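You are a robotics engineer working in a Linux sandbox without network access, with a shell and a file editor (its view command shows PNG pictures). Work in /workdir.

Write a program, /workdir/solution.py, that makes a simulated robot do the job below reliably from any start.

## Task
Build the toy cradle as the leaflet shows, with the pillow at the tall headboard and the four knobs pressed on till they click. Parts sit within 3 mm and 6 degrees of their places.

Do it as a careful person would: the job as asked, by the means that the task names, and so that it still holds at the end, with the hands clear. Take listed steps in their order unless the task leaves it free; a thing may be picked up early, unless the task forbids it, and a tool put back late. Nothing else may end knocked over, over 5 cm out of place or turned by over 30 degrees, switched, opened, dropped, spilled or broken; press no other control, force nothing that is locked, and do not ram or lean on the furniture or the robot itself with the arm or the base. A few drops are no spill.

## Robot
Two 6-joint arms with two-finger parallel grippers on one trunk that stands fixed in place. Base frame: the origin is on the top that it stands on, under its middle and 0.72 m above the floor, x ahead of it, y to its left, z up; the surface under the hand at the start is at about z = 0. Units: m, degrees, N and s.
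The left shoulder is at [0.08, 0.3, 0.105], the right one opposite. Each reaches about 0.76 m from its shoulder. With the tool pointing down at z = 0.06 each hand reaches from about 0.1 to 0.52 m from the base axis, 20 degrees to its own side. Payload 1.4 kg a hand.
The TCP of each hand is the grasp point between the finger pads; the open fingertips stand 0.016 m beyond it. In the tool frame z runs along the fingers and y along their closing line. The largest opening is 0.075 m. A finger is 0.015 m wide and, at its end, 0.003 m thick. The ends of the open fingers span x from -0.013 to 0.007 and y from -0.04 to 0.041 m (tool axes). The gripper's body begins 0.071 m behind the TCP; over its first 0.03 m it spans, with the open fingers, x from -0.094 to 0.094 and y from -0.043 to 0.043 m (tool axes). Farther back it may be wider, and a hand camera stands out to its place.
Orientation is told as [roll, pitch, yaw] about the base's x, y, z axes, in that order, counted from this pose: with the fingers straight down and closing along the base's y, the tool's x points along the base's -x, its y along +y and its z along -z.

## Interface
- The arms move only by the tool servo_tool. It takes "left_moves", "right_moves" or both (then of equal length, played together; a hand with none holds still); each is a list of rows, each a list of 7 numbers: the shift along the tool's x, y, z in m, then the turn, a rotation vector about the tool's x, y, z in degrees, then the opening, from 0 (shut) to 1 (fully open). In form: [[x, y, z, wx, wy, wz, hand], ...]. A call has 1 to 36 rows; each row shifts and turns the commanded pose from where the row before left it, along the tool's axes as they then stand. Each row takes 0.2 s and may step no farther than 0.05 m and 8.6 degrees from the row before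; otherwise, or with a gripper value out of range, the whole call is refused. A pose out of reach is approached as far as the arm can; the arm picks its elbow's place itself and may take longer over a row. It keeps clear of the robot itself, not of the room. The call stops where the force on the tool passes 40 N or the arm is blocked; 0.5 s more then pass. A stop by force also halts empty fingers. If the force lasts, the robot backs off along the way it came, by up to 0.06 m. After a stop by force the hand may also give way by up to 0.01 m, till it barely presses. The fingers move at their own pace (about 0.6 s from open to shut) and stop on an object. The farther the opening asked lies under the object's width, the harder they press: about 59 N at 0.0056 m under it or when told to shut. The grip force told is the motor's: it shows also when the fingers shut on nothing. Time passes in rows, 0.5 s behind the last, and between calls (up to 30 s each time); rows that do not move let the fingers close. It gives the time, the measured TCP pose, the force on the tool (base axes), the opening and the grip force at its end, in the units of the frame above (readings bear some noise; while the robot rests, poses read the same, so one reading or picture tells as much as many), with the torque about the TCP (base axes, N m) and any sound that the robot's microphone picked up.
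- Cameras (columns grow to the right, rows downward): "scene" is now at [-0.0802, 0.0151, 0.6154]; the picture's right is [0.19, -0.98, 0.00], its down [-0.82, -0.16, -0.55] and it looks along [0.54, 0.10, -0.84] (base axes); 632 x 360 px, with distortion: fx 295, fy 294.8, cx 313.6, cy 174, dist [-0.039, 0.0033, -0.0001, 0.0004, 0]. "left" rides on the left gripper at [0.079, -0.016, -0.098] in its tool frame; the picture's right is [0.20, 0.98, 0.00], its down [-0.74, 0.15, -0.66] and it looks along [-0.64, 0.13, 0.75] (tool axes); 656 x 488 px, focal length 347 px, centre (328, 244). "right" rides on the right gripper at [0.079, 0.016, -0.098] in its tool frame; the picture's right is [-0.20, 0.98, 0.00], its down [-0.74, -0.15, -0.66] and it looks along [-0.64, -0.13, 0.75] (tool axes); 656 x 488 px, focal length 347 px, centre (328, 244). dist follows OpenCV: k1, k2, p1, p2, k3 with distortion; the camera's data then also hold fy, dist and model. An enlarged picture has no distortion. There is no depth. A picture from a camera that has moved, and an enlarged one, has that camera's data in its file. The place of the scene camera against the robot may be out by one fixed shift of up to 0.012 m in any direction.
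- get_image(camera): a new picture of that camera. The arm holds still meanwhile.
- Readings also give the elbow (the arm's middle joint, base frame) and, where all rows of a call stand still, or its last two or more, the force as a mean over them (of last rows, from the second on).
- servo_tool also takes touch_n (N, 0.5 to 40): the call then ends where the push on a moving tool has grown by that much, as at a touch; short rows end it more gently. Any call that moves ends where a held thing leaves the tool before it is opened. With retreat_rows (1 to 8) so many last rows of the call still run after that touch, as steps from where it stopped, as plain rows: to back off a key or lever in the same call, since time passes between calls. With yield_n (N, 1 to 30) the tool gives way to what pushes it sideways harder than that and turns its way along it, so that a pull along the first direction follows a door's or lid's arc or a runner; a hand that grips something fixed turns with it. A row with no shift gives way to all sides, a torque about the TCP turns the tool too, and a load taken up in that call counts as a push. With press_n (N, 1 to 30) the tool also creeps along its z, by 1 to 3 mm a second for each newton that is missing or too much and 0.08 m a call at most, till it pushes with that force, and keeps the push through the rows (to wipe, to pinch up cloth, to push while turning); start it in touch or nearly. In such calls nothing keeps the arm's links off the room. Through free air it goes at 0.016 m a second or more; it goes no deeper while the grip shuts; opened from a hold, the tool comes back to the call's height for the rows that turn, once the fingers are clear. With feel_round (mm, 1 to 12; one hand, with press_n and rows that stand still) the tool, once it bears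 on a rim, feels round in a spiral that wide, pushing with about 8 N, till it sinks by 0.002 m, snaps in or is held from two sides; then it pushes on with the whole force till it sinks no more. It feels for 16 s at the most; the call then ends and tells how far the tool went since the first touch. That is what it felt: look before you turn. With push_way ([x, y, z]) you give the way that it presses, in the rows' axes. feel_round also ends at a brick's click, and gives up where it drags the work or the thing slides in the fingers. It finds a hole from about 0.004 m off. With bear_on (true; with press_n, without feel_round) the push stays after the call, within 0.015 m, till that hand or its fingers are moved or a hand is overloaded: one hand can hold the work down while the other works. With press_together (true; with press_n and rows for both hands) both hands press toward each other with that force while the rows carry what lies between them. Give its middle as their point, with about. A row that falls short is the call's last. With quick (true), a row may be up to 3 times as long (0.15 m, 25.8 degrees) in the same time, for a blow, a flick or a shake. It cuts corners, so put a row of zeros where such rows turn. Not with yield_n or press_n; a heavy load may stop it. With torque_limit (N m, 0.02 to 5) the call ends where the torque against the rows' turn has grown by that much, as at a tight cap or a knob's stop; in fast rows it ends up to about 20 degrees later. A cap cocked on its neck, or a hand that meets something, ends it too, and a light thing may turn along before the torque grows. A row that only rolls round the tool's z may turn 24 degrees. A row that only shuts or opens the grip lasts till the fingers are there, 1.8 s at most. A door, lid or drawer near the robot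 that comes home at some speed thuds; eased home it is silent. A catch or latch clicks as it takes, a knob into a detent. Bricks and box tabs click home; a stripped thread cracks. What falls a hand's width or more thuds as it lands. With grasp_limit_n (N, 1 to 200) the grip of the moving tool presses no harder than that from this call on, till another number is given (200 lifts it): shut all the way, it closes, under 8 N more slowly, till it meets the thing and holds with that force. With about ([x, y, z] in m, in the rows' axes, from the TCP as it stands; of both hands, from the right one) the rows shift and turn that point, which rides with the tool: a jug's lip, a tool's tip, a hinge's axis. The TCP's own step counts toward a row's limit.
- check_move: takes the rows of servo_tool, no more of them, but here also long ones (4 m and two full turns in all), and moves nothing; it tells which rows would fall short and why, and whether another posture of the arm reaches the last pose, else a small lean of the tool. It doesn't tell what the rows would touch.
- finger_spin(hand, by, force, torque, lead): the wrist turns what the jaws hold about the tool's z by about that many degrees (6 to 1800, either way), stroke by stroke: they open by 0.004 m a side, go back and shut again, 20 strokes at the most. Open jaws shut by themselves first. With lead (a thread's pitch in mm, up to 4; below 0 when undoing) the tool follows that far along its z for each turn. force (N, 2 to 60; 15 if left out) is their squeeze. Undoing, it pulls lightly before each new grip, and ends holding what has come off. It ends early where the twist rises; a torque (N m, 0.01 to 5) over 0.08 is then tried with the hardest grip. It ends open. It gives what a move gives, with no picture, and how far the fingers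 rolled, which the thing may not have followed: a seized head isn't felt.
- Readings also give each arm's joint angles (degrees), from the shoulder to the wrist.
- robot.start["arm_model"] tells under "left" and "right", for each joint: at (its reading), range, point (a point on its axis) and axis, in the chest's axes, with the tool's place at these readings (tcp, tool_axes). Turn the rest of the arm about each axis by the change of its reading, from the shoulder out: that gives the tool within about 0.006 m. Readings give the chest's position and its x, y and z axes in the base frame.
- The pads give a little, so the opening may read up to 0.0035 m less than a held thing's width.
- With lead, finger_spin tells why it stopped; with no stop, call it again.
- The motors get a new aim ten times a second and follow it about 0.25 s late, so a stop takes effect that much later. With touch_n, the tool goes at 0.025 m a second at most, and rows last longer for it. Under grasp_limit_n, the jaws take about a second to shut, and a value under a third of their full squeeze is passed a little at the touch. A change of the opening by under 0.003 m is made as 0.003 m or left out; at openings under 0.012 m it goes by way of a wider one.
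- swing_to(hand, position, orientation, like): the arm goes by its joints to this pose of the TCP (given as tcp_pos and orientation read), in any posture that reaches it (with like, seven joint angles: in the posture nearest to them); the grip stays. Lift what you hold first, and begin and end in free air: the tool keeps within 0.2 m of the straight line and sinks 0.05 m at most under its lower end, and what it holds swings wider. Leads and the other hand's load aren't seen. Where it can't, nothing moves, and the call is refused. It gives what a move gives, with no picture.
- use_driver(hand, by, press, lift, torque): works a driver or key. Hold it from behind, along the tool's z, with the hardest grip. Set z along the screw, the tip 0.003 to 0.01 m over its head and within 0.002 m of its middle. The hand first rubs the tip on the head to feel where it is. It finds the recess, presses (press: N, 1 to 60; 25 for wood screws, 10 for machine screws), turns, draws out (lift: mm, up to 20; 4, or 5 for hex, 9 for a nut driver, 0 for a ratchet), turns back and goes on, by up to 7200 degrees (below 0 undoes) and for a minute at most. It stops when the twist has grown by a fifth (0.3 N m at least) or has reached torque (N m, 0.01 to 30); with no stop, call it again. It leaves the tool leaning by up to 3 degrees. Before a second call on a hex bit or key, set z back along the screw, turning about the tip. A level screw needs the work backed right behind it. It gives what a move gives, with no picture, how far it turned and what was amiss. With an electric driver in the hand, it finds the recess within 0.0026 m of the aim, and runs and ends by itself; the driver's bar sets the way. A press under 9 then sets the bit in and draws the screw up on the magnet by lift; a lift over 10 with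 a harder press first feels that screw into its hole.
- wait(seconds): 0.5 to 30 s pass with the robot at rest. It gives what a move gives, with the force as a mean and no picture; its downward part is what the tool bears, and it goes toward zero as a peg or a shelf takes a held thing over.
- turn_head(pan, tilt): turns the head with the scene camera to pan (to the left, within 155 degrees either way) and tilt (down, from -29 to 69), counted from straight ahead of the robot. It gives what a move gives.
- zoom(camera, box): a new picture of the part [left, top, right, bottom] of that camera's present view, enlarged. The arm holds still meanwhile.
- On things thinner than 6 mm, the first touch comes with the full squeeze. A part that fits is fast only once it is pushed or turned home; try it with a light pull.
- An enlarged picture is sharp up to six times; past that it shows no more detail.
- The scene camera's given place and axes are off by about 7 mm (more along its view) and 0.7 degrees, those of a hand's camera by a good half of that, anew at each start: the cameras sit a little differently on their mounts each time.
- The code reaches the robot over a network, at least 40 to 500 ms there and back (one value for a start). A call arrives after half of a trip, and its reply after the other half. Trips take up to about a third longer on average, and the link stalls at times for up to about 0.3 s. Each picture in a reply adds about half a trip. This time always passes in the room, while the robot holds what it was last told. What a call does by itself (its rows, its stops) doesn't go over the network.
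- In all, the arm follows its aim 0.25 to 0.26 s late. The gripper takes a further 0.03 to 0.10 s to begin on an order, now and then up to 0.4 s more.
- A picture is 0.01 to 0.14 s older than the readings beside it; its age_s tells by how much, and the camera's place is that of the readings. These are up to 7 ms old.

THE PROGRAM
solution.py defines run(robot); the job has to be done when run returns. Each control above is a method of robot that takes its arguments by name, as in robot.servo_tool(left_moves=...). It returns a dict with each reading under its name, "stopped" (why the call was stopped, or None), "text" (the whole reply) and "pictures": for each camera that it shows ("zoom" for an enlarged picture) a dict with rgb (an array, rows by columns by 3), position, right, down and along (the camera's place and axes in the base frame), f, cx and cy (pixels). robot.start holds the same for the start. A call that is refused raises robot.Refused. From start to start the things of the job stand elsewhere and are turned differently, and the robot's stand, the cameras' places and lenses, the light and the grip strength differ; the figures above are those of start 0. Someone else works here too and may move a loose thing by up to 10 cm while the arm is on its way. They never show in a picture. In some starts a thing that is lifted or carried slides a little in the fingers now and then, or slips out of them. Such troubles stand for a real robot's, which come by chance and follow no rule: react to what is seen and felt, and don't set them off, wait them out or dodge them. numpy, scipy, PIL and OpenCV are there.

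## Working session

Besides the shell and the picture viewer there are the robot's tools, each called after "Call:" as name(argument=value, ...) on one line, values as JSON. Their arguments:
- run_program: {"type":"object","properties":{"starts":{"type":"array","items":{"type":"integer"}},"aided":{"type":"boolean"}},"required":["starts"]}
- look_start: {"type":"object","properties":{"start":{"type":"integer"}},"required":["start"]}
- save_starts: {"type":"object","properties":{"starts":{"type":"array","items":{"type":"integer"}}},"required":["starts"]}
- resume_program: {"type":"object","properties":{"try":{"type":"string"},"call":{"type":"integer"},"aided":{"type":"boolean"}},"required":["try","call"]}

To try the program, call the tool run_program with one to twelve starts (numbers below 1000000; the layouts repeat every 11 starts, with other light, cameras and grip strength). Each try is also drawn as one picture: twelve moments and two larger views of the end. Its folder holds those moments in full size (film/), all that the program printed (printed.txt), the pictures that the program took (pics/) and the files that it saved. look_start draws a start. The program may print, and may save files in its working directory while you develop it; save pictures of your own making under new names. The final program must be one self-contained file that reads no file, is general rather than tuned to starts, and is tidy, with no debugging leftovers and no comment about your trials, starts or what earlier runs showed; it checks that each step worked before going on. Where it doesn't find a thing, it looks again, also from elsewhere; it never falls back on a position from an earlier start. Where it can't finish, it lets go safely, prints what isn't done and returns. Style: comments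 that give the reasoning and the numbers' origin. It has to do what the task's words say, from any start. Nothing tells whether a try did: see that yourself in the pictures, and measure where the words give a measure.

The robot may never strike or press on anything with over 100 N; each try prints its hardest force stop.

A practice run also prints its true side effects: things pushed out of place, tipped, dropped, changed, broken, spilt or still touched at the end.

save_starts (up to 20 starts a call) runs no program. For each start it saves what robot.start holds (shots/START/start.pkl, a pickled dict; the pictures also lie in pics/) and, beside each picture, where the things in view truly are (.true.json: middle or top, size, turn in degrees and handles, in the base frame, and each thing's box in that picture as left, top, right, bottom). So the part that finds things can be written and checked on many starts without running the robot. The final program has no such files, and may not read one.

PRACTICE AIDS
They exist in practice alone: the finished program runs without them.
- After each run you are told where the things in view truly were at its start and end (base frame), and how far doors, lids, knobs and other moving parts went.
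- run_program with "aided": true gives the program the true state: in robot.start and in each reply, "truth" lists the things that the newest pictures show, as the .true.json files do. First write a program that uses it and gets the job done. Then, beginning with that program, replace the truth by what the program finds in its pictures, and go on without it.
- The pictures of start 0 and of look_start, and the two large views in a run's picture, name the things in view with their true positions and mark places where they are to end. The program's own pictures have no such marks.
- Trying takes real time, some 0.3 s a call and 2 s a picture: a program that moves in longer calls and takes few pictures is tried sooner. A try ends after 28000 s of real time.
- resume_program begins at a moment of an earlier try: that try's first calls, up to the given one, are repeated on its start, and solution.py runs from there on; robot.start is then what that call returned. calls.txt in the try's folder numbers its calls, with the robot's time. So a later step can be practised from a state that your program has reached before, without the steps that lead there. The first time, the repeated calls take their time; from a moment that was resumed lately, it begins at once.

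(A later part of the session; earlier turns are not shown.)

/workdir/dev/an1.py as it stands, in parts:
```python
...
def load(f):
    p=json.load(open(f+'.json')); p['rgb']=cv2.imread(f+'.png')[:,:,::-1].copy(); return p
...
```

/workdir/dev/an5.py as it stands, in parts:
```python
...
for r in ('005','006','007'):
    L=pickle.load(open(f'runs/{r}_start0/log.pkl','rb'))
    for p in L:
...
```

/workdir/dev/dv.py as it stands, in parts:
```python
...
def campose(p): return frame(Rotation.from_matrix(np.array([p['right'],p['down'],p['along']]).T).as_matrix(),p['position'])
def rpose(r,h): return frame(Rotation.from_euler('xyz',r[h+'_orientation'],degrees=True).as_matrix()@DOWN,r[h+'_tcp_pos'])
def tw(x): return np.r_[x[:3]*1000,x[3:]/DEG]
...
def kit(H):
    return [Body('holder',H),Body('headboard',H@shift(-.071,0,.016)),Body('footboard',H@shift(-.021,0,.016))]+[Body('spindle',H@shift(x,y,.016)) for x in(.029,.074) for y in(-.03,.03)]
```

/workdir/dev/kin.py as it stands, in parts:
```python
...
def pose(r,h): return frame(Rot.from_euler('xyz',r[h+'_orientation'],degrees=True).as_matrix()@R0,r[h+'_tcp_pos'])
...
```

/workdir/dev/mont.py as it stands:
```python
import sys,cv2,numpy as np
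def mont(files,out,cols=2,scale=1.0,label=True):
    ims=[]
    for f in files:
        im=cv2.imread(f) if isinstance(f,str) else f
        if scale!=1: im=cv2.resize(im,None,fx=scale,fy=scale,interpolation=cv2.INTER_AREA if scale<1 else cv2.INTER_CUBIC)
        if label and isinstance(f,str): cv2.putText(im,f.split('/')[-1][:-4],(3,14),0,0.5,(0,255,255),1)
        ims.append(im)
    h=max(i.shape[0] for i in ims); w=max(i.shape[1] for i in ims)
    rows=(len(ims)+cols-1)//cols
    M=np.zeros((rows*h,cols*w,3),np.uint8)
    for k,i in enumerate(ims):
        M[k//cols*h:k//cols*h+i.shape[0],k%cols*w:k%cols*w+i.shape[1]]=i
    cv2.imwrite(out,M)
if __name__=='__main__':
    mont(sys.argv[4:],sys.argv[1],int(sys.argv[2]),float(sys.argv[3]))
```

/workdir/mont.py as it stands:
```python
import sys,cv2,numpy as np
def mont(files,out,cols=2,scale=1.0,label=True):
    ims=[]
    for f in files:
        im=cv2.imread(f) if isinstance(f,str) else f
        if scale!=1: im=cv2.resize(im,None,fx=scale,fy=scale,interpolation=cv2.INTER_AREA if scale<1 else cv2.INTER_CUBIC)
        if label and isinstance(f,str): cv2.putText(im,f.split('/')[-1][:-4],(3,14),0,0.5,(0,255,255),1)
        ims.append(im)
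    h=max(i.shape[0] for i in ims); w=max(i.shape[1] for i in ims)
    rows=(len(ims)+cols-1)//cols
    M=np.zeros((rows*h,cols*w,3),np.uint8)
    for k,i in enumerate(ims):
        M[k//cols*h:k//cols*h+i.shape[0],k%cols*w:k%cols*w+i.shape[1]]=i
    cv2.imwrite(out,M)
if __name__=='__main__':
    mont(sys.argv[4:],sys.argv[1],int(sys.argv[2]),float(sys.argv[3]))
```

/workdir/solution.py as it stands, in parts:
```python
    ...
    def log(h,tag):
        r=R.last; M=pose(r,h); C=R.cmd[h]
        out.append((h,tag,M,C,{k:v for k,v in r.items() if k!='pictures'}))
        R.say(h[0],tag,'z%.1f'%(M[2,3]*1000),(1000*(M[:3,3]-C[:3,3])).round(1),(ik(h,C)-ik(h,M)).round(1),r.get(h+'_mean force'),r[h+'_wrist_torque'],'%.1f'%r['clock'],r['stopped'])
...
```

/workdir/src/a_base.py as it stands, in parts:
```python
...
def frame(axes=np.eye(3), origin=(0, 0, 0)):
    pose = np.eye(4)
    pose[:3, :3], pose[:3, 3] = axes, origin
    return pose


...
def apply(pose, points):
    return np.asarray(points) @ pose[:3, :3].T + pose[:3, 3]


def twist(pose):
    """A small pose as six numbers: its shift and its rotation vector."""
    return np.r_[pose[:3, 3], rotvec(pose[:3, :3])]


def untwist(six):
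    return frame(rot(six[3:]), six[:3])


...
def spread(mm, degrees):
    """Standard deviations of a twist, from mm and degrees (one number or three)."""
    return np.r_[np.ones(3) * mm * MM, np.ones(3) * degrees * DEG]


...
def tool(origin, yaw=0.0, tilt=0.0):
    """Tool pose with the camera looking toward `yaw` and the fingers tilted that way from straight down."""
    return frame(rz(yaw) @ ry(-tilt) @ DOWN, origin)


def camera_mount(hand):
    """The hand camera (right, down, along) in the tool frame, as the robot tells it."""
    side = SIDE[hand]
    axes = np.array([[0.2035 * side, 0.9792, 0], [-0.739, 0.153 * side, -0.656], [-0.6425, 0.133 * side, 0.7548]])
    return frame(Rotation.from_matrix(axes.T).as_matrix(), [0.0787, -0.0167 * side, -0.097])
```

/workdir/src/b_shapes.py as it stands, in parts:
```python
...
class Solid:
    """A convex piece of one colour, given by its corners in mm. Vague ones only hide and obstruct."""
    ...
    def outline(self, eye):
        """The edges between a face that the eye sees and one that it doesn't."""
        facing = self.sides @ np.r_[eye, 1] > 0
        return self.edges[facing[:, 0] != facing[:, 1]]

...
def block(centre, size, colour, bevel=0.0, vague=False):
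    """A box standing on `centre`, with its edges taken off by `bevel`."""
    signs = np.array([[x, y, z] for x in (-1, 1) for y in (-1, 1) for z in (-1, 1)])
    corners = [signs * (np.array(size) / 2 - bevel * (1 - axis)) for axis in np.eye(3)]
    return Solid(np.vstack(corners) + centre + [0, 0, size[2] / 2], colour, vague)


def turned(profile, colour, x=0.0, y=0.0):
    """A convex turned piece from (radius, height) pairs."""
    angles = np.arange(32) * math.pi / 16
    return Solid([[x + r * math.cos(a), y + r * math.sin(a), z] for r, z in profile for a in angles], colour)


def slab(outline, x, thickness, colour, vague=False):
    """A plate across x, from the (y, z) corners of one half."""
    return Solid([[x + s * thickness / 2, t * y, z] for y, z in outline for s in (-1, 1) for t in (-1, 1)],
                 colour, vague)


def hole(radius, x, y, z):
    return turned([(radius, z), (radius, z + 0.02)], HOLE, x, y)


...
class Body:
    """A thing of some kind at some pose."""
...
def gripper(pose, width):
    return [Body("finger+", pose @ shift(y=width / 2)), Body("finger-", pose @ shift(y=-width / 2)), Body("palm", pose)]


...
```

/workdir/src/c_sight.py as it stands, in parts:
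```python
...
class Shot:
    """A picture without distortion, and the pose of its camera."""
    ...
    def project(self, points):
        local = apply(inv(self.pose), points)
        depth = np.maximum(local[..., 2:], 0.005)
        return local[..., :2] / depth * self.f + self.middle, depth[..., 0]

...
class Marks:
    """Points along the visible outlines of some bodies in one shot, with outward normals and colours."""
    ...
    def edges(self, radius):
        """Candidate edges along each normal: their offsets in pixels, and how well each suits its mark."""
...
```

```bash
cd /workdir && cat $(ls -d runs/* | tail -1)/log.txt
```

```text
l hover z60.3 [-1.4  0.2 -3.7] [-0.2 -0.4 -0.3  0.1 -0.1 -0.1] None [0.01, 0.0, 0.02] 9.5 None
l step z58.7 [ 0.  -0.8  2.7] [-0.2 -0.1  0.7 -0.8 -0.1  0. ] [0.98, -0.89, 0.58] [0.01, 0.04, 0.03] 10.7 None
l step z54.7 [-0.3 -0.5  3.7] [-0.1  0.3  0.5 -0.7 -0.1 -0. ] [0.9, -0.68, 0.75] [0.03, 0.01, 0.01] 11.8 None
l step z52.9 [-0.3 -1.   6.9] [-0.2  0.5  1.  -1.3 -0.1 -0. ] [0.73, -0.32, 3.71] [0.06, 0.03, -0.03] 13.0 None
l step z52.7 [-0.1 -0.7 11.7] [-0.2  0.9  1.6 -2.2 -0.1 -0. ] [0.58, -0.6, 7.78] [0.07, 0.02, 0.02] 14.1 None
l step z52.4 [-0.3 -0.9 16.4] [-0.2  1.4  2.1 -3.  -0.1 -0.1] [0.03, 0.08, 10.1] [0.09, 0.07, -0.01] 15.3 None
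l step z52.0 [ 0.  -0.7 21. ] [-0.1  2.   2.3 -3.4 -0.1 -0. ] [-0.83, 0.28, 12.26] [0.06, 0.08, 0.01] 16.4 None
l step z51.8 [ 0.  -0.5 25.8] [-0.1  2.8  2.5 -3.9 -0.1 -0. ] [-1.7, 0.75, 15.19] [0.08, 0.09, 0.0] 17.6 None
l step z51.5 [-0.1 -0.5 30.5] [-0.1  3.4  2.7 -4.6 -0.1 -0. ] [-2.65, 1.67, 17.67] [0.12, 0.16, -0.01] 18.8 None
l step z51.3 [-0.2 -0.2 35.3] [-0.1  4.1  3.  -5.2 -0.1  0. ] [-3.27, 1.86, 20.22] [0.08, 0.11, 0.02] 19.9 None
l step z51.0 [-0.3 -0.2 40. ] [-0.1  4.8  3.2 -5.8 -0.1 -0. ] [-3.92, 2.61, 22.53] [0.09, 0.14, 0.01] 21.1 None
l step z50.8 [-0.3 -0.2 44.8] [-0.1  5.4  3.6 -6.6 -0.1 -0. ] [-4.68, 2.97, 25.29] [0.13, 0.16, 0.02] 22.2 None
l step z49.2 [-0.5 -0.2 48.2] [-0.1  5.8  3.9 -7.3 -0.1 -0. ] [-5.28, 3.63, 27.06] [0.12, 0.14, 0.01] 23.4 None
l step z47.2 [-1.2 -0.3 51.2] [-0.2  6.2  4.1 -8.1 -0.2 -0.1] [-5.91, 4.33, 29.03] [0.09, 0.17, -0.01] 24.5 None
l hover z62.9 [-1.   0.8 -1.1] [-0.   0.  -0.3  0.1 -0.1 -0. ] None [0.02, -0.02, 0.01] 32.3 None
STOP stopped in row 10 (left hand): the force on the tool changed by as much as was asked; the commanded pose now lies on the row's line, as far along as the tool got
l touch z52.9 [ 0.2 -0.7 20.9] [-0.1  1.9  2.5 -3.6 -0.1 -0. ] None [0.02, 0.0, -0.01] 34.8 stopped in row 10 (left hand): the force on the tool changed by as much as was asked; the commanded pose now lies on the row's line, as far along as the tool got

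l after touch z70.1 [-1.1  1.5 -2.8] [ 0.  -0.8  0.5 -0.9 -0.1  0. ] None [0.02, -0.01, 0.0] 41.3 None
l hover z55.6 [-2.   1.  -0.4] [-0.1 -0.3  0.4 -1.  -0.  -0.1] None [-0.01, 0.0, 0.02] 47.0 None
l press z51.5 [-0.7  0.2 -4.5] [-0.   0.8 -2.1  2.3 -0.  -0. ] [-1.96, 1.49, 16.08] [0.11, 0.12, 0.0] 51.8 None
["left joints allow a turn about the tool's z of: [120.0, -120.0]"]
l still z51.5 [-0.7  0.2 -4.5] [-0.   0.8 -2.1  2.3 -0.  -0. ] [-3.21, 2.08, 20.49] [0.09, 0.1, -0.02] 53.1 None
l after press z52.3 [ -0.6  -0.1 -29.7] [-0.1 -1.  -5.6  6.8  0.   0. ] None [0.04, 0.03, -0.02] 59.7 None
r hover z58.6 [-1.8 -1.5 -5.4] [-0.1 -0.5 -0.2 -0.2 -0.1 -0. ] None [-0.04, -0.01, 0.01] 73.6 None
r step z58.2 [0.  1.2 2.2] [-0.1 -0.1  0.7 -0.6 -0.1  0.1] [0.56, 0.97, 0.56] [-0.05, 0.04, 0.02] 74.8 None
r step z55.2 [0.3 1.1 4.2] [-0.1  0.1  0.7 -0.6 -0.   0.1] [0.36, 1.24, 1.18] [-0.04, 0.0, -0.01] 76.0 None
r step z54.9 [0.  1.3 8.9] [-0.1  0.6  1.1 -1.2 -0.   0.1] [-0.42, 0.42, 5.46] [-0.09, 0.01, 0.0] 77.1 None
r step z54.7 [ 0.9  2.4 13.7] [-0.1  0.9  1.5 -1.5 -0.   0.1] [-0.45, -0.37, 6.22] [-0.02, 0.01, 0.0] 78.3 None
r step z54.4 [ 1.8  3.5 18.4] [-0.1  1.4  1.7 -1.5 -0.1  0.1] [-1.1, -0.95, 7.55] [-0.06, 0.04, -0.04] 79.4 None
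r step z54.2 [ 2.8  5.2 23.2] [-0.1  1.8  1.9 -1.5 -0.1  0. ] [-1.06, -1.7, 8.81] [-0.08, 0.04, -0.05] 80.6 None
r step z53.8 [ 3.5  5.8 27.8] [-0.1  2.4  1.7 -1.2 -0.1  0.1] [-1.83, -2.31, 9.72] [-0.06, 0.0, -0.03] 81.7 None
r step z53.5 [ 4.6  7.7 32.5] [-0.1  2.9  1.8 -1.  -0.1  0. ] [-2.36, -2.69, 10.71] [-0.06, 0.04, 0.0] 82.9 None
r step z53.2 [ 6.2 10.  37.2] [-0.1  3.3  1.9 -0.6 -0.1  0. ] [-2.48, -3.36, 11.34] [-0.09, -0.01, -0.02] 84.0 None
r step z52.7 [ 8.  12.7 41.7] [-0.1  3.6  2.1 -0.2 -0.1 -0. ] [-2.29, -3.49, 11.44] [-0.09, 0.01, 0.01] 85.2 None
r step z52.4 [12.4 19.8 46.4] [-0.2  3.7  2.   2.   0.  -0. ] [-1.72, -2.07, 9.47] [-0.02, 0.02, -0.01] 86.4 None
r step z52.2 [12.3 19.8 51.2] [-0.2  4.1  2.5  1.   0.  -0.1] [-2.94, -3.32, 13.13] [-0.03, 0.06, -0.02] 87.5 None
r step z51.9 [15.6 24.5 55.9] [-0.2  4.4  2.5  2.4  0.1  0. ] [-2.29, -3.35, 12.25] [-0.02, 0.01, 0.03] 88.7 None
r step z51.6 [15.5 24.5 60.6] [-0.2  4.8  2.9  1.5  0.1  0. ] [-3.56, -4.45, 14.51] [-0.05, -0.04, 0.0] 89.8 None
r step z51.3 [20.9 31.9 65.3] [-0.1  4.7  2.9  3.9  0.1 -0. ] [-2.6, -3.34, 13.4] [-0.04, -0.01, 0.0] 91.0 None
r hover z60.2 [-0.8 -0.2 -3.8] [-0.1 -0.5  0.1 -0.2 -0.1  0.1] None [0.01, 0.0, 0.03] 98.9 None
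STOP stopped in row 8 (right hand): the force on the tool changed by as much as was asked; the commanded pose now lies on the row's line, as far along as the tool got
r touch z55.2 [ 0.7  1.7 23.2] [-0.1  1.2  3.5 -4.4 -0.   0.1] None [0.0, 0.0, 0.0] 101.0 stopped in row 8 (right hand): the force on the tool changed by as much as was asked; the commanded pose now lies on the row's line, as far along as the tool got

r after touch z69.3 [-1.1 -2.1 -5.9] [ 0.  -0.5 -0.2 -0.3 -0.1 -0.1] None [0.03, 0.02, 0.01] 107.5 None
r hover z55.7 [-1.9 -2.  -0.3] [-0.1  0.3 -0.3 -0.3 -0.2 -0.1] None [-0.02, 0.0, 0.01] 113.3 None
r press z51.2 [19.4 28.2 -4.8] [-0.1  0.  -6.2 17.2 -0.1 -0.1] [-2.76, -3.46, 11.95] [-0.02, 0.0, -0.02] 118.1 None
["right joints allow a turn about the tool's z of: [120.0, -120.0]"]
r still z51.1 [19.3 28.3 -4.9] [-0.1  0.  -6.2 17.2 -0.1 -0.1] [-4.46, -5.79, 17.22] [-0.09, 0.03, -0.01] 119.4 None
r after press z52.2 [ 19.9  27.9 -29.8] [-0.  -1.4 -9.4 21.   0.  -0.1] None [-0.02, -0.04, -0.01] 125.9 None
```

```bash
cd /workdir
cat >> dev/dv.py <<'E'
def overlay(shot,bodies,box,s=6,alle=False):
    x0,y0,x1,y1=[int(v) for v in box]
    im=np.clip(255*(shot.rgb[y0:y1,x0:x1,::-1]/255)**0.6,0,255).astype(np.uint8); im=cv2.resize(im,None,fx=s,fy=s,interpolation=cv2.INTER_CUBIC)
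    for b in bodies:
        for so in b.solids:
            e=so.edges if alle else so.outline(apply(inv(b.pose),shot.pose[:3,3]))
            u=((shot.project(apply(b.pose,e))[0]+.5-[x0,y0])*s-.5)*4
            for a,c in u.round().astype(int): cv2.line(im,tuple(a),tuple(c),(0,255,0),1,cv2.LINE_AA,2)
    return im
E
cat > dev/t2.py <<'E'
exec(open('/workdir/dev/dv.py').read())
out=[]
for k in (1,6,9):
    S=pickle.load(open(f'shots/{k}/start.pkl','rb'))
    for h in SIDE:
        p=S['pictures'][h]; M=rpose(S,h); C=inv(M)@campose(p); print(k,h,p['f'],p['cx'],p['cy'],tw(twist(inv(camera_mount(h))@C)),S[h+'_width'])
        s=Shot(p,C); out.append(overlay(s,gripper(np.eye(4),S[h+'_width'])[:2],(40,160,640,488),1.5))
mont(out,'tmp/a.png',2,1)
E
python3 dev/t2.py
```

```text
1 left 347.0 328.0 244.0 [ 0.3  -0.02 -0.83  0.05 -0.03 -0.  ] 0.0749
1 right 347.0 328.0 244.0 [ 0.16  0.38 -0.21 -0.02  0.01  0.  ] 0.0749
6 left 347.0 328.0 244.0 [ 0.48  0.85 -0.13 -0.    0.06  0.03] 0.0749
6 right 347.0 328.0 244.0 [-0.78  0.3  -0.2   0.08  0.    0.02] 0.0749
9 left 347.0 328.0 244.0 [ 0.61  0.28 -0.24 -0.01 -0.1  -0.  ] 0.0749
9 right 347.0 328.0 244.0 [-0.49  0.63  0.51 -0.07 -0.08  0.03] 0.0749
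```

View /workdir/tmp/a.png

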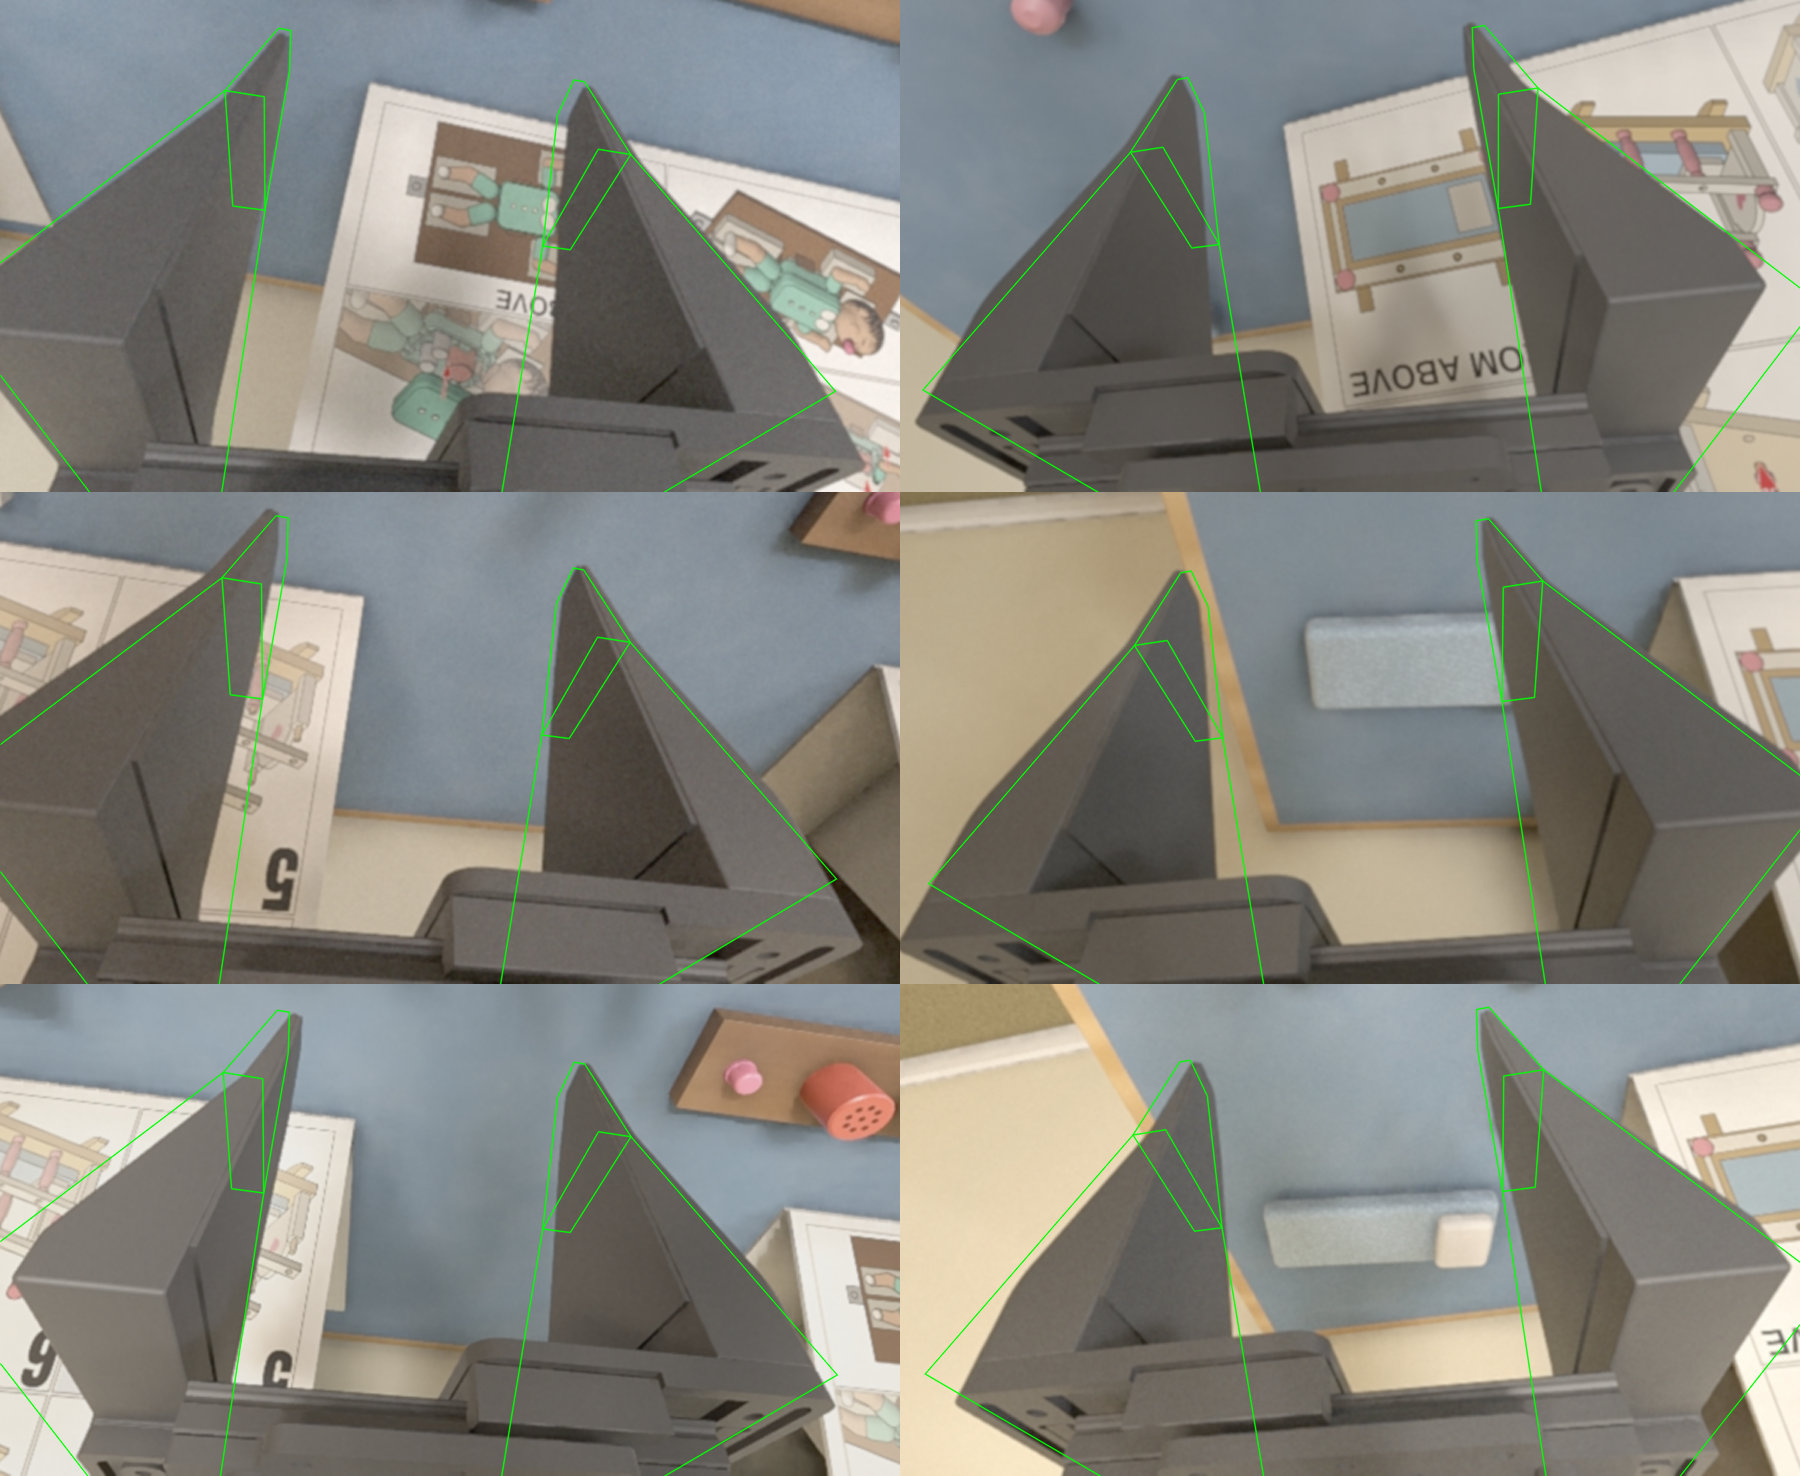

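```bash
cd /workdir && cat > dev/refine.py <<'E'
# generic shape bundle adjustment: exec after dv.py
from scipy.optimize import least_squares
def hull_dist(shot,pose,solid,pts):
    u=shot.project(apply(pose,solid.corners))[0]; eq=ConvexHull(u).equations
    return (pts@eq[:,:2].T+eq[:,2]).max(1)
def refine(setshape,p0,psig,obs,groups,rounds=(7,4,3,2),fixed=()):
    """obs: (shot,[(kind,pose)],others,group); groups: {g:(anchor,sigma)}"""
    p0=np.array(p0,float); psig=np.array(psig,float); p=p0.copy(); T={g:np.zeros(6) for g in groups}
    mv=lambda g,t: groups[g][0]@untwist(t)@inv(groups[g][0])
    for rad in rounds:
        setshape(p); data=[]
        for shot,bs,others,g in obs:
            B=[Body(k,mv(g,T[g])@P) for k,P in bs]; m=Marks(shot,B,others,spacing=3,most=300)
            if not len(m): data.append([]); continue
            off,su=m.edges(rad); su=su*np.exp(-0.5*(off/rad)**2); j=su.argmax(1); r=np.arange(len(j)); ok=su[r,j]>0.2
            u=shot.project(m.points)[0]; pts=u+m.normals*off[r,j][:,None]
            ids=[(i,k) for i,b in enumerate(B) for k,s in enumerate(b.solids) if not s.vague]
            own=np.array([abs(B[i].solids[k].gap(apply(inv(B[i].pose),m.points)))+abs(hull_dist(shot,B[i].pose,B[i].solids[k],u))*1e-3+1*((B[i].solids[k].colour==HOLE)!=m.holes) for i,k in ids]).argmin(0)
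            data.append([(ids[n],pts[ok&(own==n)]) for n in set(own[ok])])
        def res(n,t):
            shot,bs,_,g=obs[n]; M=mv(g,t)
            return np.concatenate([np.zeros(0)]+[hull_dist(shot,M@bs[i][1],SHAPES[bs[i][0]][k],pts) for (i,k),pts in data[n]])
        for it in range(3):
            G=list(groups); N=len(p)+6*len(G); A=np.zeros((N,N)); b=np.zeros(N)
            setshape(p); R0=[res(n,T[o[3]]) for n,o in enumerate(obs)]; J=[np.zeros((len(r),N)) for r in R0]
            for n,o in enumerate(obs):
                for a in range(6): J[n][:,len(p)+6*G.index(o[3])+a]=(res(n,T[o[3]]+1e-5*np.eye(6)[a])-R0[n])/1e-5
            for a in range(len(p)):
                setshape(p+0.03*np.eye(len(p))[a])
                for n,o in enumerate(obs): J[n][:,a]=(res(n,T[o[3]])-R0[n])/0.03
            for r,j in zip(R0,J):
                w=1/(1+(r/(rad/4))**2)/0.4**2/4; A+=j.T*w@j; b-=j.T*w@r
            sg=np.r_[psig,np.concatenate([groups[g][1] for g in G])]; x=np.r_[p-p0,np.concatenate([T[g] for g in G])]
            A+=np.diag(sg**-2.); b-=x/sg**2; d=np.linalg.solve(A,b); p=p+d[:len(p)]
            for i,g in enumerate(G): T[g]=T[g]+d[len(p)+6*i:len(p)+6*i+6]
        r=np.concatenate(R0); print(rad,len(r),'mad px %.2f'%(1.48*np.median(abs(r))),p)
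    print('sd',np.sqrt(np.diag(np.linalg.inv(A)))[:len(p)]); setshape(p)
    return p,T,mv
E
cat > dev/t3.py <<'E'
exec(open('/workdir/dev/dv.py').read()); exec(open('/workdir/dev/refine.py').read())
def setshape(p):
    t0,f0,th0, f1,in1,out1, near, z1, f2,in2,out2, n0, z0=p
    rows=[[(z0,n0,t0,0,th0),(13,near,f0,0,th0+0.6),(z1,near,f1,in1,out1)],[(z1,near,f1,in1,out1),(-36,near,f2,in2,out2)]]
    for side,name in((1,'finger+'),(-1,'finger-')):
        SHAPES[name]=[Solid([[x,side*y,z] for z,a,b,c,d in R for x in(a,b) for y in(c,d)],DARK) for R in rows]
SHAPES['palm']=[block((-44,0,-100),(110,140,68),DARK,vague=True)]
p0=[-5,-9,3, -31,0.5,8, 6.5,-11, -55,2,17, 4.5,16]; ps=[2,2,1, 1,2,2, .5,4, 1,3,3, 2,.1]
obs=[];groups={}
def add(p,h,w,g):
    s=Shot(p,camera_mount(h)); G=gripper(np.eye(4),w); obs.append((s,[(b.kind,b.pose) for b in G[:2]],G[2:],g)); groups[g]=(camera_mount(h),spread(2.5,0.3))
for k in range(11):
    S=pickle.load(open(f'shots/{k}/start.pkl','rb'))
    for h in SIDE: add(S['pictures'][h],h,S[h+'_width'],(k,h))
for r in('005','006','007'):
    for p in pickle.load(open(f'runs/{r}_start0/log.pkl','rb'))[::3 if r=='005' else 1]:
        if p['box'] is None and p['cam'] in SIDE and (p['read'][p['cam']+'_grip_force']<5 or p['read'][p['cam']+'_width']<0.002): add(p,p['cam'],p['read'][p['cam']+'_width'],(0,p['cam']))
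setshape(p0)
for g in groups:
    o=[o for o in obs if o[3]==g][0]; f=Fit([o[0]],[Body(*b) for b in o[1]],o[2],*groups[g]); groups[g]=groups[g]+(f.twist,)
import re
src=open('/workdir/dev/refine.py').read().replace("T={g:np.zeros(6) for g in groups}","T={g:groups[g][2] for g in groups}"); exec(src)
p,T,mv=refine(setshape,p0,ps,obs,groups,rounds=(7,5,4,3,2))
X=np.array([tw(t) for t in T.values()]); print(X.mean(0),X.std(0)); print(tw(T[0,'left']),tw(T[0,'right']))
out=[]
for n in (2,3,12,13,len(obs)-1,len(obs)-4):
    s,bs,_,g=obs[n]; out.append(overlay(s,[Body(k,mv(g,T[g])@P) for k,P in bs],(170,170,490,340),2.5))
mont(out,'tmp/a.png',2,1)
E
time python3 dev/t3.py
```

```text
7 5050 mad px 0.16 [ -4.91  -8.07   2.57 -29.61   0.03   7.64   5.85 -11.5  -55.     2.    17.97   5.68  16.07]
5 5231 mad px 0.13 [ -4.92  -8.05   2.61 -28.65  -0.1    7.61   5.86 -11.2  -55.     2.    18.01   5.7   16.06]
4 5330 mad px 0.13 [ -4.87  -7.99   2.63 -28.65  -0.08   7.61   5.85 -11.14 -55.     2.    18.03   5.7   16.05]
3 5364 mad px 0.12 [ -4.99  -8.13   2.63 -28.69  -0.06   7.53   5.72 -10.96 -55.     2.    17.97   5.57  16.03]
2 5280 mad px 0.11 [ -5.15  -8.29   2.67 -29.01  -0.01   7.54   5.48 -10.83 -55.     2.    18.02   5.37  16.03]
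sd [0.36 0.34 0.04 0.38 0.04 0.03 0.3  0.13 1.   3.   0.08 0.31 0.1 ]
[-0.27 -0.16  1.07 -0.   -0.    0.06] [1.71 1.91 4.79 0.14 0.12 0.21]
[ 0.34  1.94 -3.07 -0.08 -0.16  0.02] [ 0.41  1.88  1.32 -0.01 -0.13  0.25]
real	0m7.174s
user	0m8.090s
sys	0m0.800s
```

View /workdir/tmp/a.png

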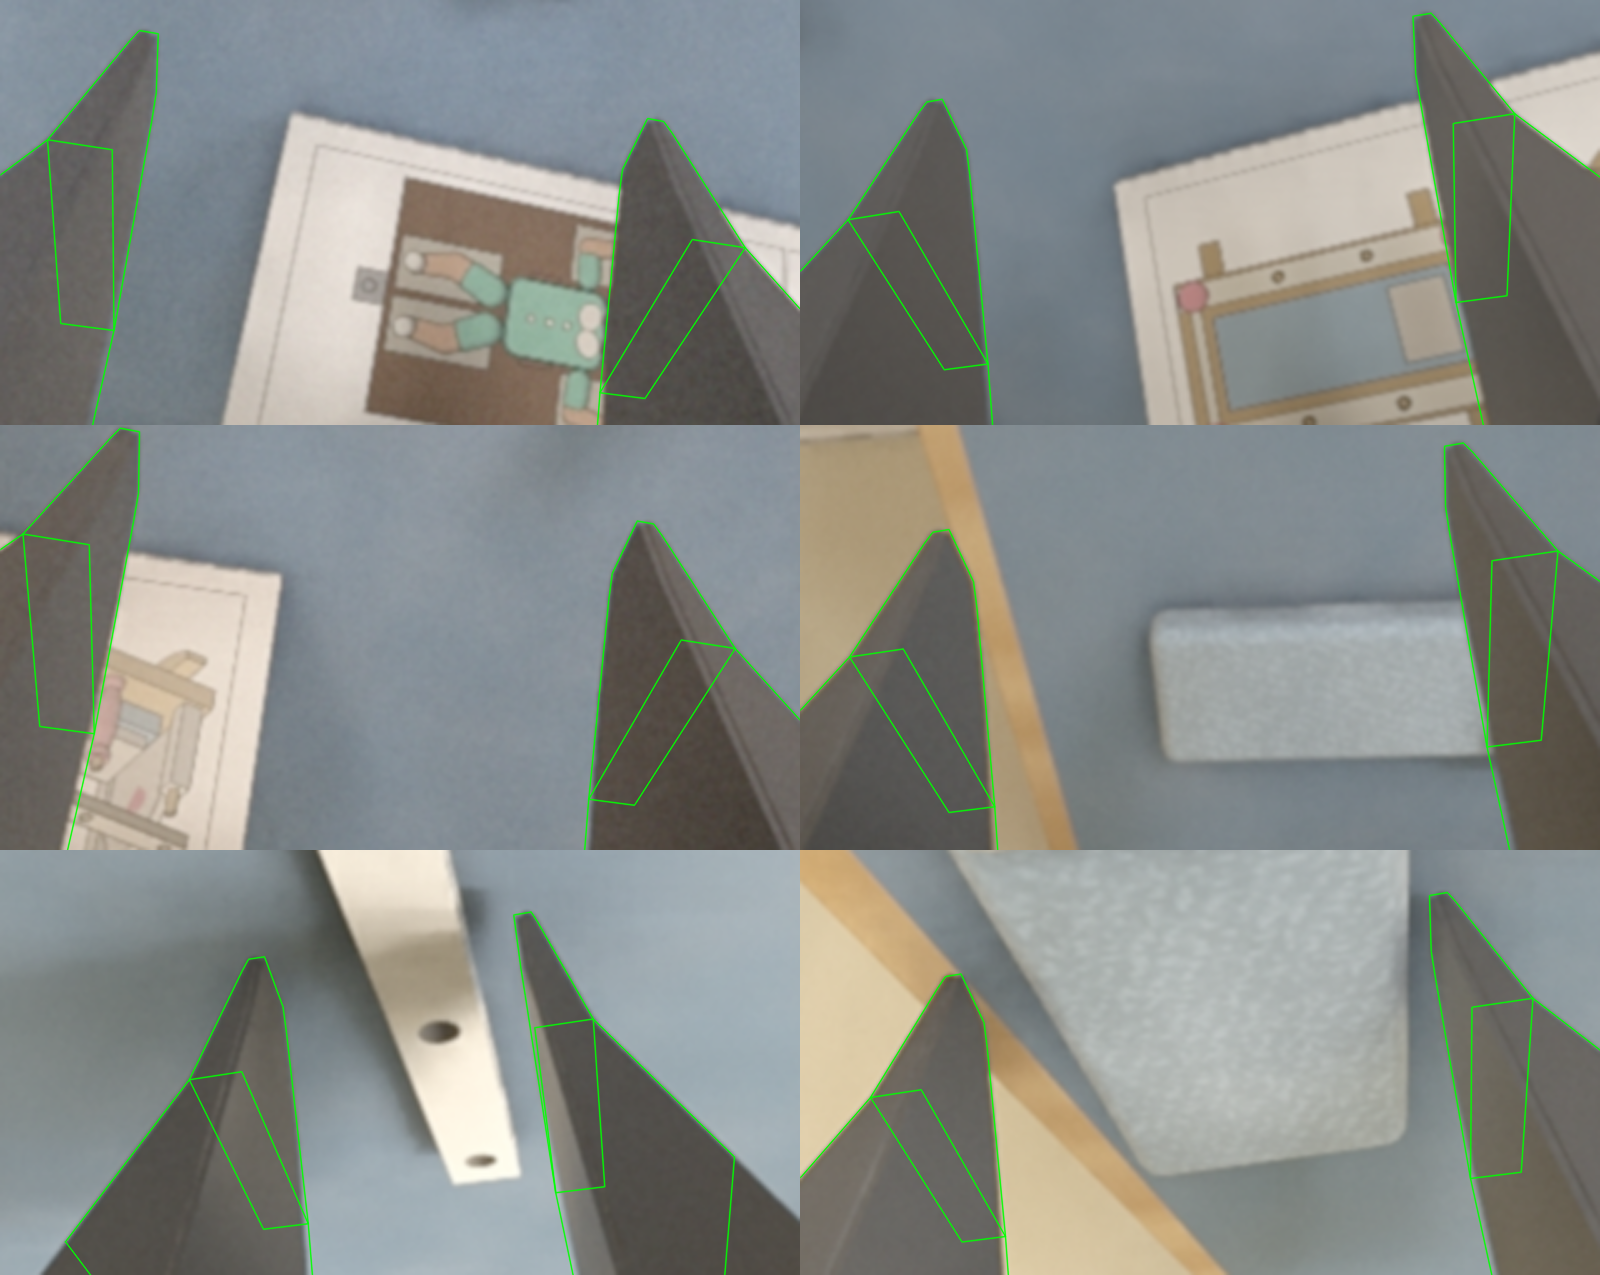

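```bash
cd /workdir && sed -i 's/T={g:np.zeros(6) for g in groups}/T={g:(groups[g][2] if len(groups[g])>2 else np.zeros(6)) for g in groups}/' dev/refine.py && cat > dev/t4.py <<'E'
exec(open('/workdir/dev/dv.py').read()); exec(open('/workdir/dev/refine.py').read())
L=pickle.load(open('runs/005_start0/log.pkl','rb'))
F=Body('floor',frame(rz(-1),[0.342,0.091,0])); H=frame(rz(-103),[0.283,0.309,0]); K=kit(H)
def mk(tag,B,O):
    obs=[];groups={}
    for i,p in enumerate(L):
        if p['tag'].startswith('floor')!=(tag=='floor'): continue
        M=rpose(p['read'],p['cam']); s=Shot(p,campose(p)); G=gripper(M,0.085)
        f=Fit([s],B,O+G,M,spread(5,[1.5,1.5,3]))
        if f.support[0]>0.6: obs.append((s,[(b.kind,b.pose) for b in B],O+G,i)); groups[i]=(M,spread(5,[1.5,1.5,3]),f.twist)
    return obs,groups
def sf(p):
    l,w,t,r=p
    SHAPES['floor']=[block((0,0,36-t),(l,w,t),WOOD)]+[slab([(78, 20), (78, 14), (60, 5), (40, 0)], x, 12, WOOD, vague=True) for x in (-68, 68)]+[hole(r,x,y,36) for x in HOLE_X for y in(-45,45)]
obs,groups=mk('floor',[F],K); print(len(obs))
refine(sf,[192,112,16,4.4],[1,1,1,1],obs,groups,rounds=(4,3,2))
def sk(p):
    hx,fx,s1,s2,sy,l,w,t, rc,zc,rn,zn,rb,zb,zb2,rn2,zn2,zc2,rp,ch, pw,pt,hf=p
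    mvs=lambda so,x,y: Solid(so.corners*1000+[x,y,16],so.colour)
    sp=[turned([(rp,66),(rp,74-ch),(rp-ch,74)],WOOD),turned([(rc,0),(rc,zc),(rn,zn)],PINK),turned([(rn2,zn2),(rc,zc2),(rc,66)],PINK),turned([(rn,zn),(rb,zb),(rb,zb2),(rn2,zn2)],PINK)]
    po=[block((0,y,0),(pw,pw,66),WHITE,0.6) for y in(-45,45)]+[turned([(rp,66),(rp,85-ch),(rp-ch,85)],WOOD,0,y) for y in(-45,45)]
    hb=po+[slab([(38, 7), (38, 54), (31, 68), (24, 77.5), (16, 82.5), (8, 85.3), (0, 86)],0,pt,WHITE)]; fb=po+[slab([(38,7),(38,hf-2.5),(20,hf-.7),(0,hf)],0,pt,WHITE)]
    SHAPES['kit']=[block((0,0,16-t),(l,w,t),BROWN)]+[mvs(s,hx,0) for s in hb]+[mvs(s,fx,0) for s in fb]+[mvs(s,x,y) for s in sp for x in(s1,s2) for y in(-sy,sy)]
p0=[-71,-21,29,74.5,30,186,120,16, 7,5,5,9,7.2,22,44,5,57,61,3.25,1.1, 14,7,56]; sk(p0)
obs,groups=mk('kit',[Body('kit',H)],[F]); print(len(obs))
p,T,mv=refine(sk,p0,[2,2,2,2,1,.1,.1,1]+[1,2,1,2,1,3,3,1,2,2,.5,.5]+[1,1,2],obs[::2],{o[3]:groups[o[3]] for o in obs[::2]},rounds=(4,3,2))
out=[]
for s,bs,_,g in obs[::2][:4]: out.append(overlay(s,[Body(k,mv(g,T[g])@P) for k,P in bs],(100,0,556,300),2))
mont(out,'tmp/a.png',2,1)
E
time python3 dev/t4.py
```

```text
20
4 4591 mad px 0.14 [191.91 112.04  15.73   4.18]
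3 4772 mad px 0.13 [191.91 112.04  15.73   4.18]
2 4767 mad px 0.12 [191.92 112.04  15.73   4.17]
sd [0.06 0.04 0.04 0.01]
8
4 713 mad px 0.30 [-71.41 -21.25  28.91  75.13  30.04 185.98 120.03  15.8    6.97   5.28   5.39   9.     7.64  22.64  44.42   5.28  56.87  60.39   3.43   1.19  13.91   7.15  55.87]
3 722 mad px 0.26 [-71.37 -21.17  29.    75.14  30.04 185.97 120.03  15.83   6.99   5.19   5.33   8.71   7.64  22.65  44.24   5.29  57.22  60.37   3.44   1.17  13.92   7.2   55.87]
2 705 mad px 0.23 [-71.37 -21.15  28.95  75.12  30.02 185.98 120.03  15.75   7.03   5.21   5.33   8.77   7.64  22.35  43.85   5.34  57.44  60.92   3.43   1.1   13.92   7.22  55.88]
sd [0.17 0.14 0.15 0.15 0.06 0.1  0.09 0.31 0.06 0.82 0.41 1.9  0.07 1.1  1.08 0.27 1.   0.51 0.06 0.2  0.11 0.22 0.38]
real	0m14.677s
user	0m15.027s
sys	0m0.739s
```

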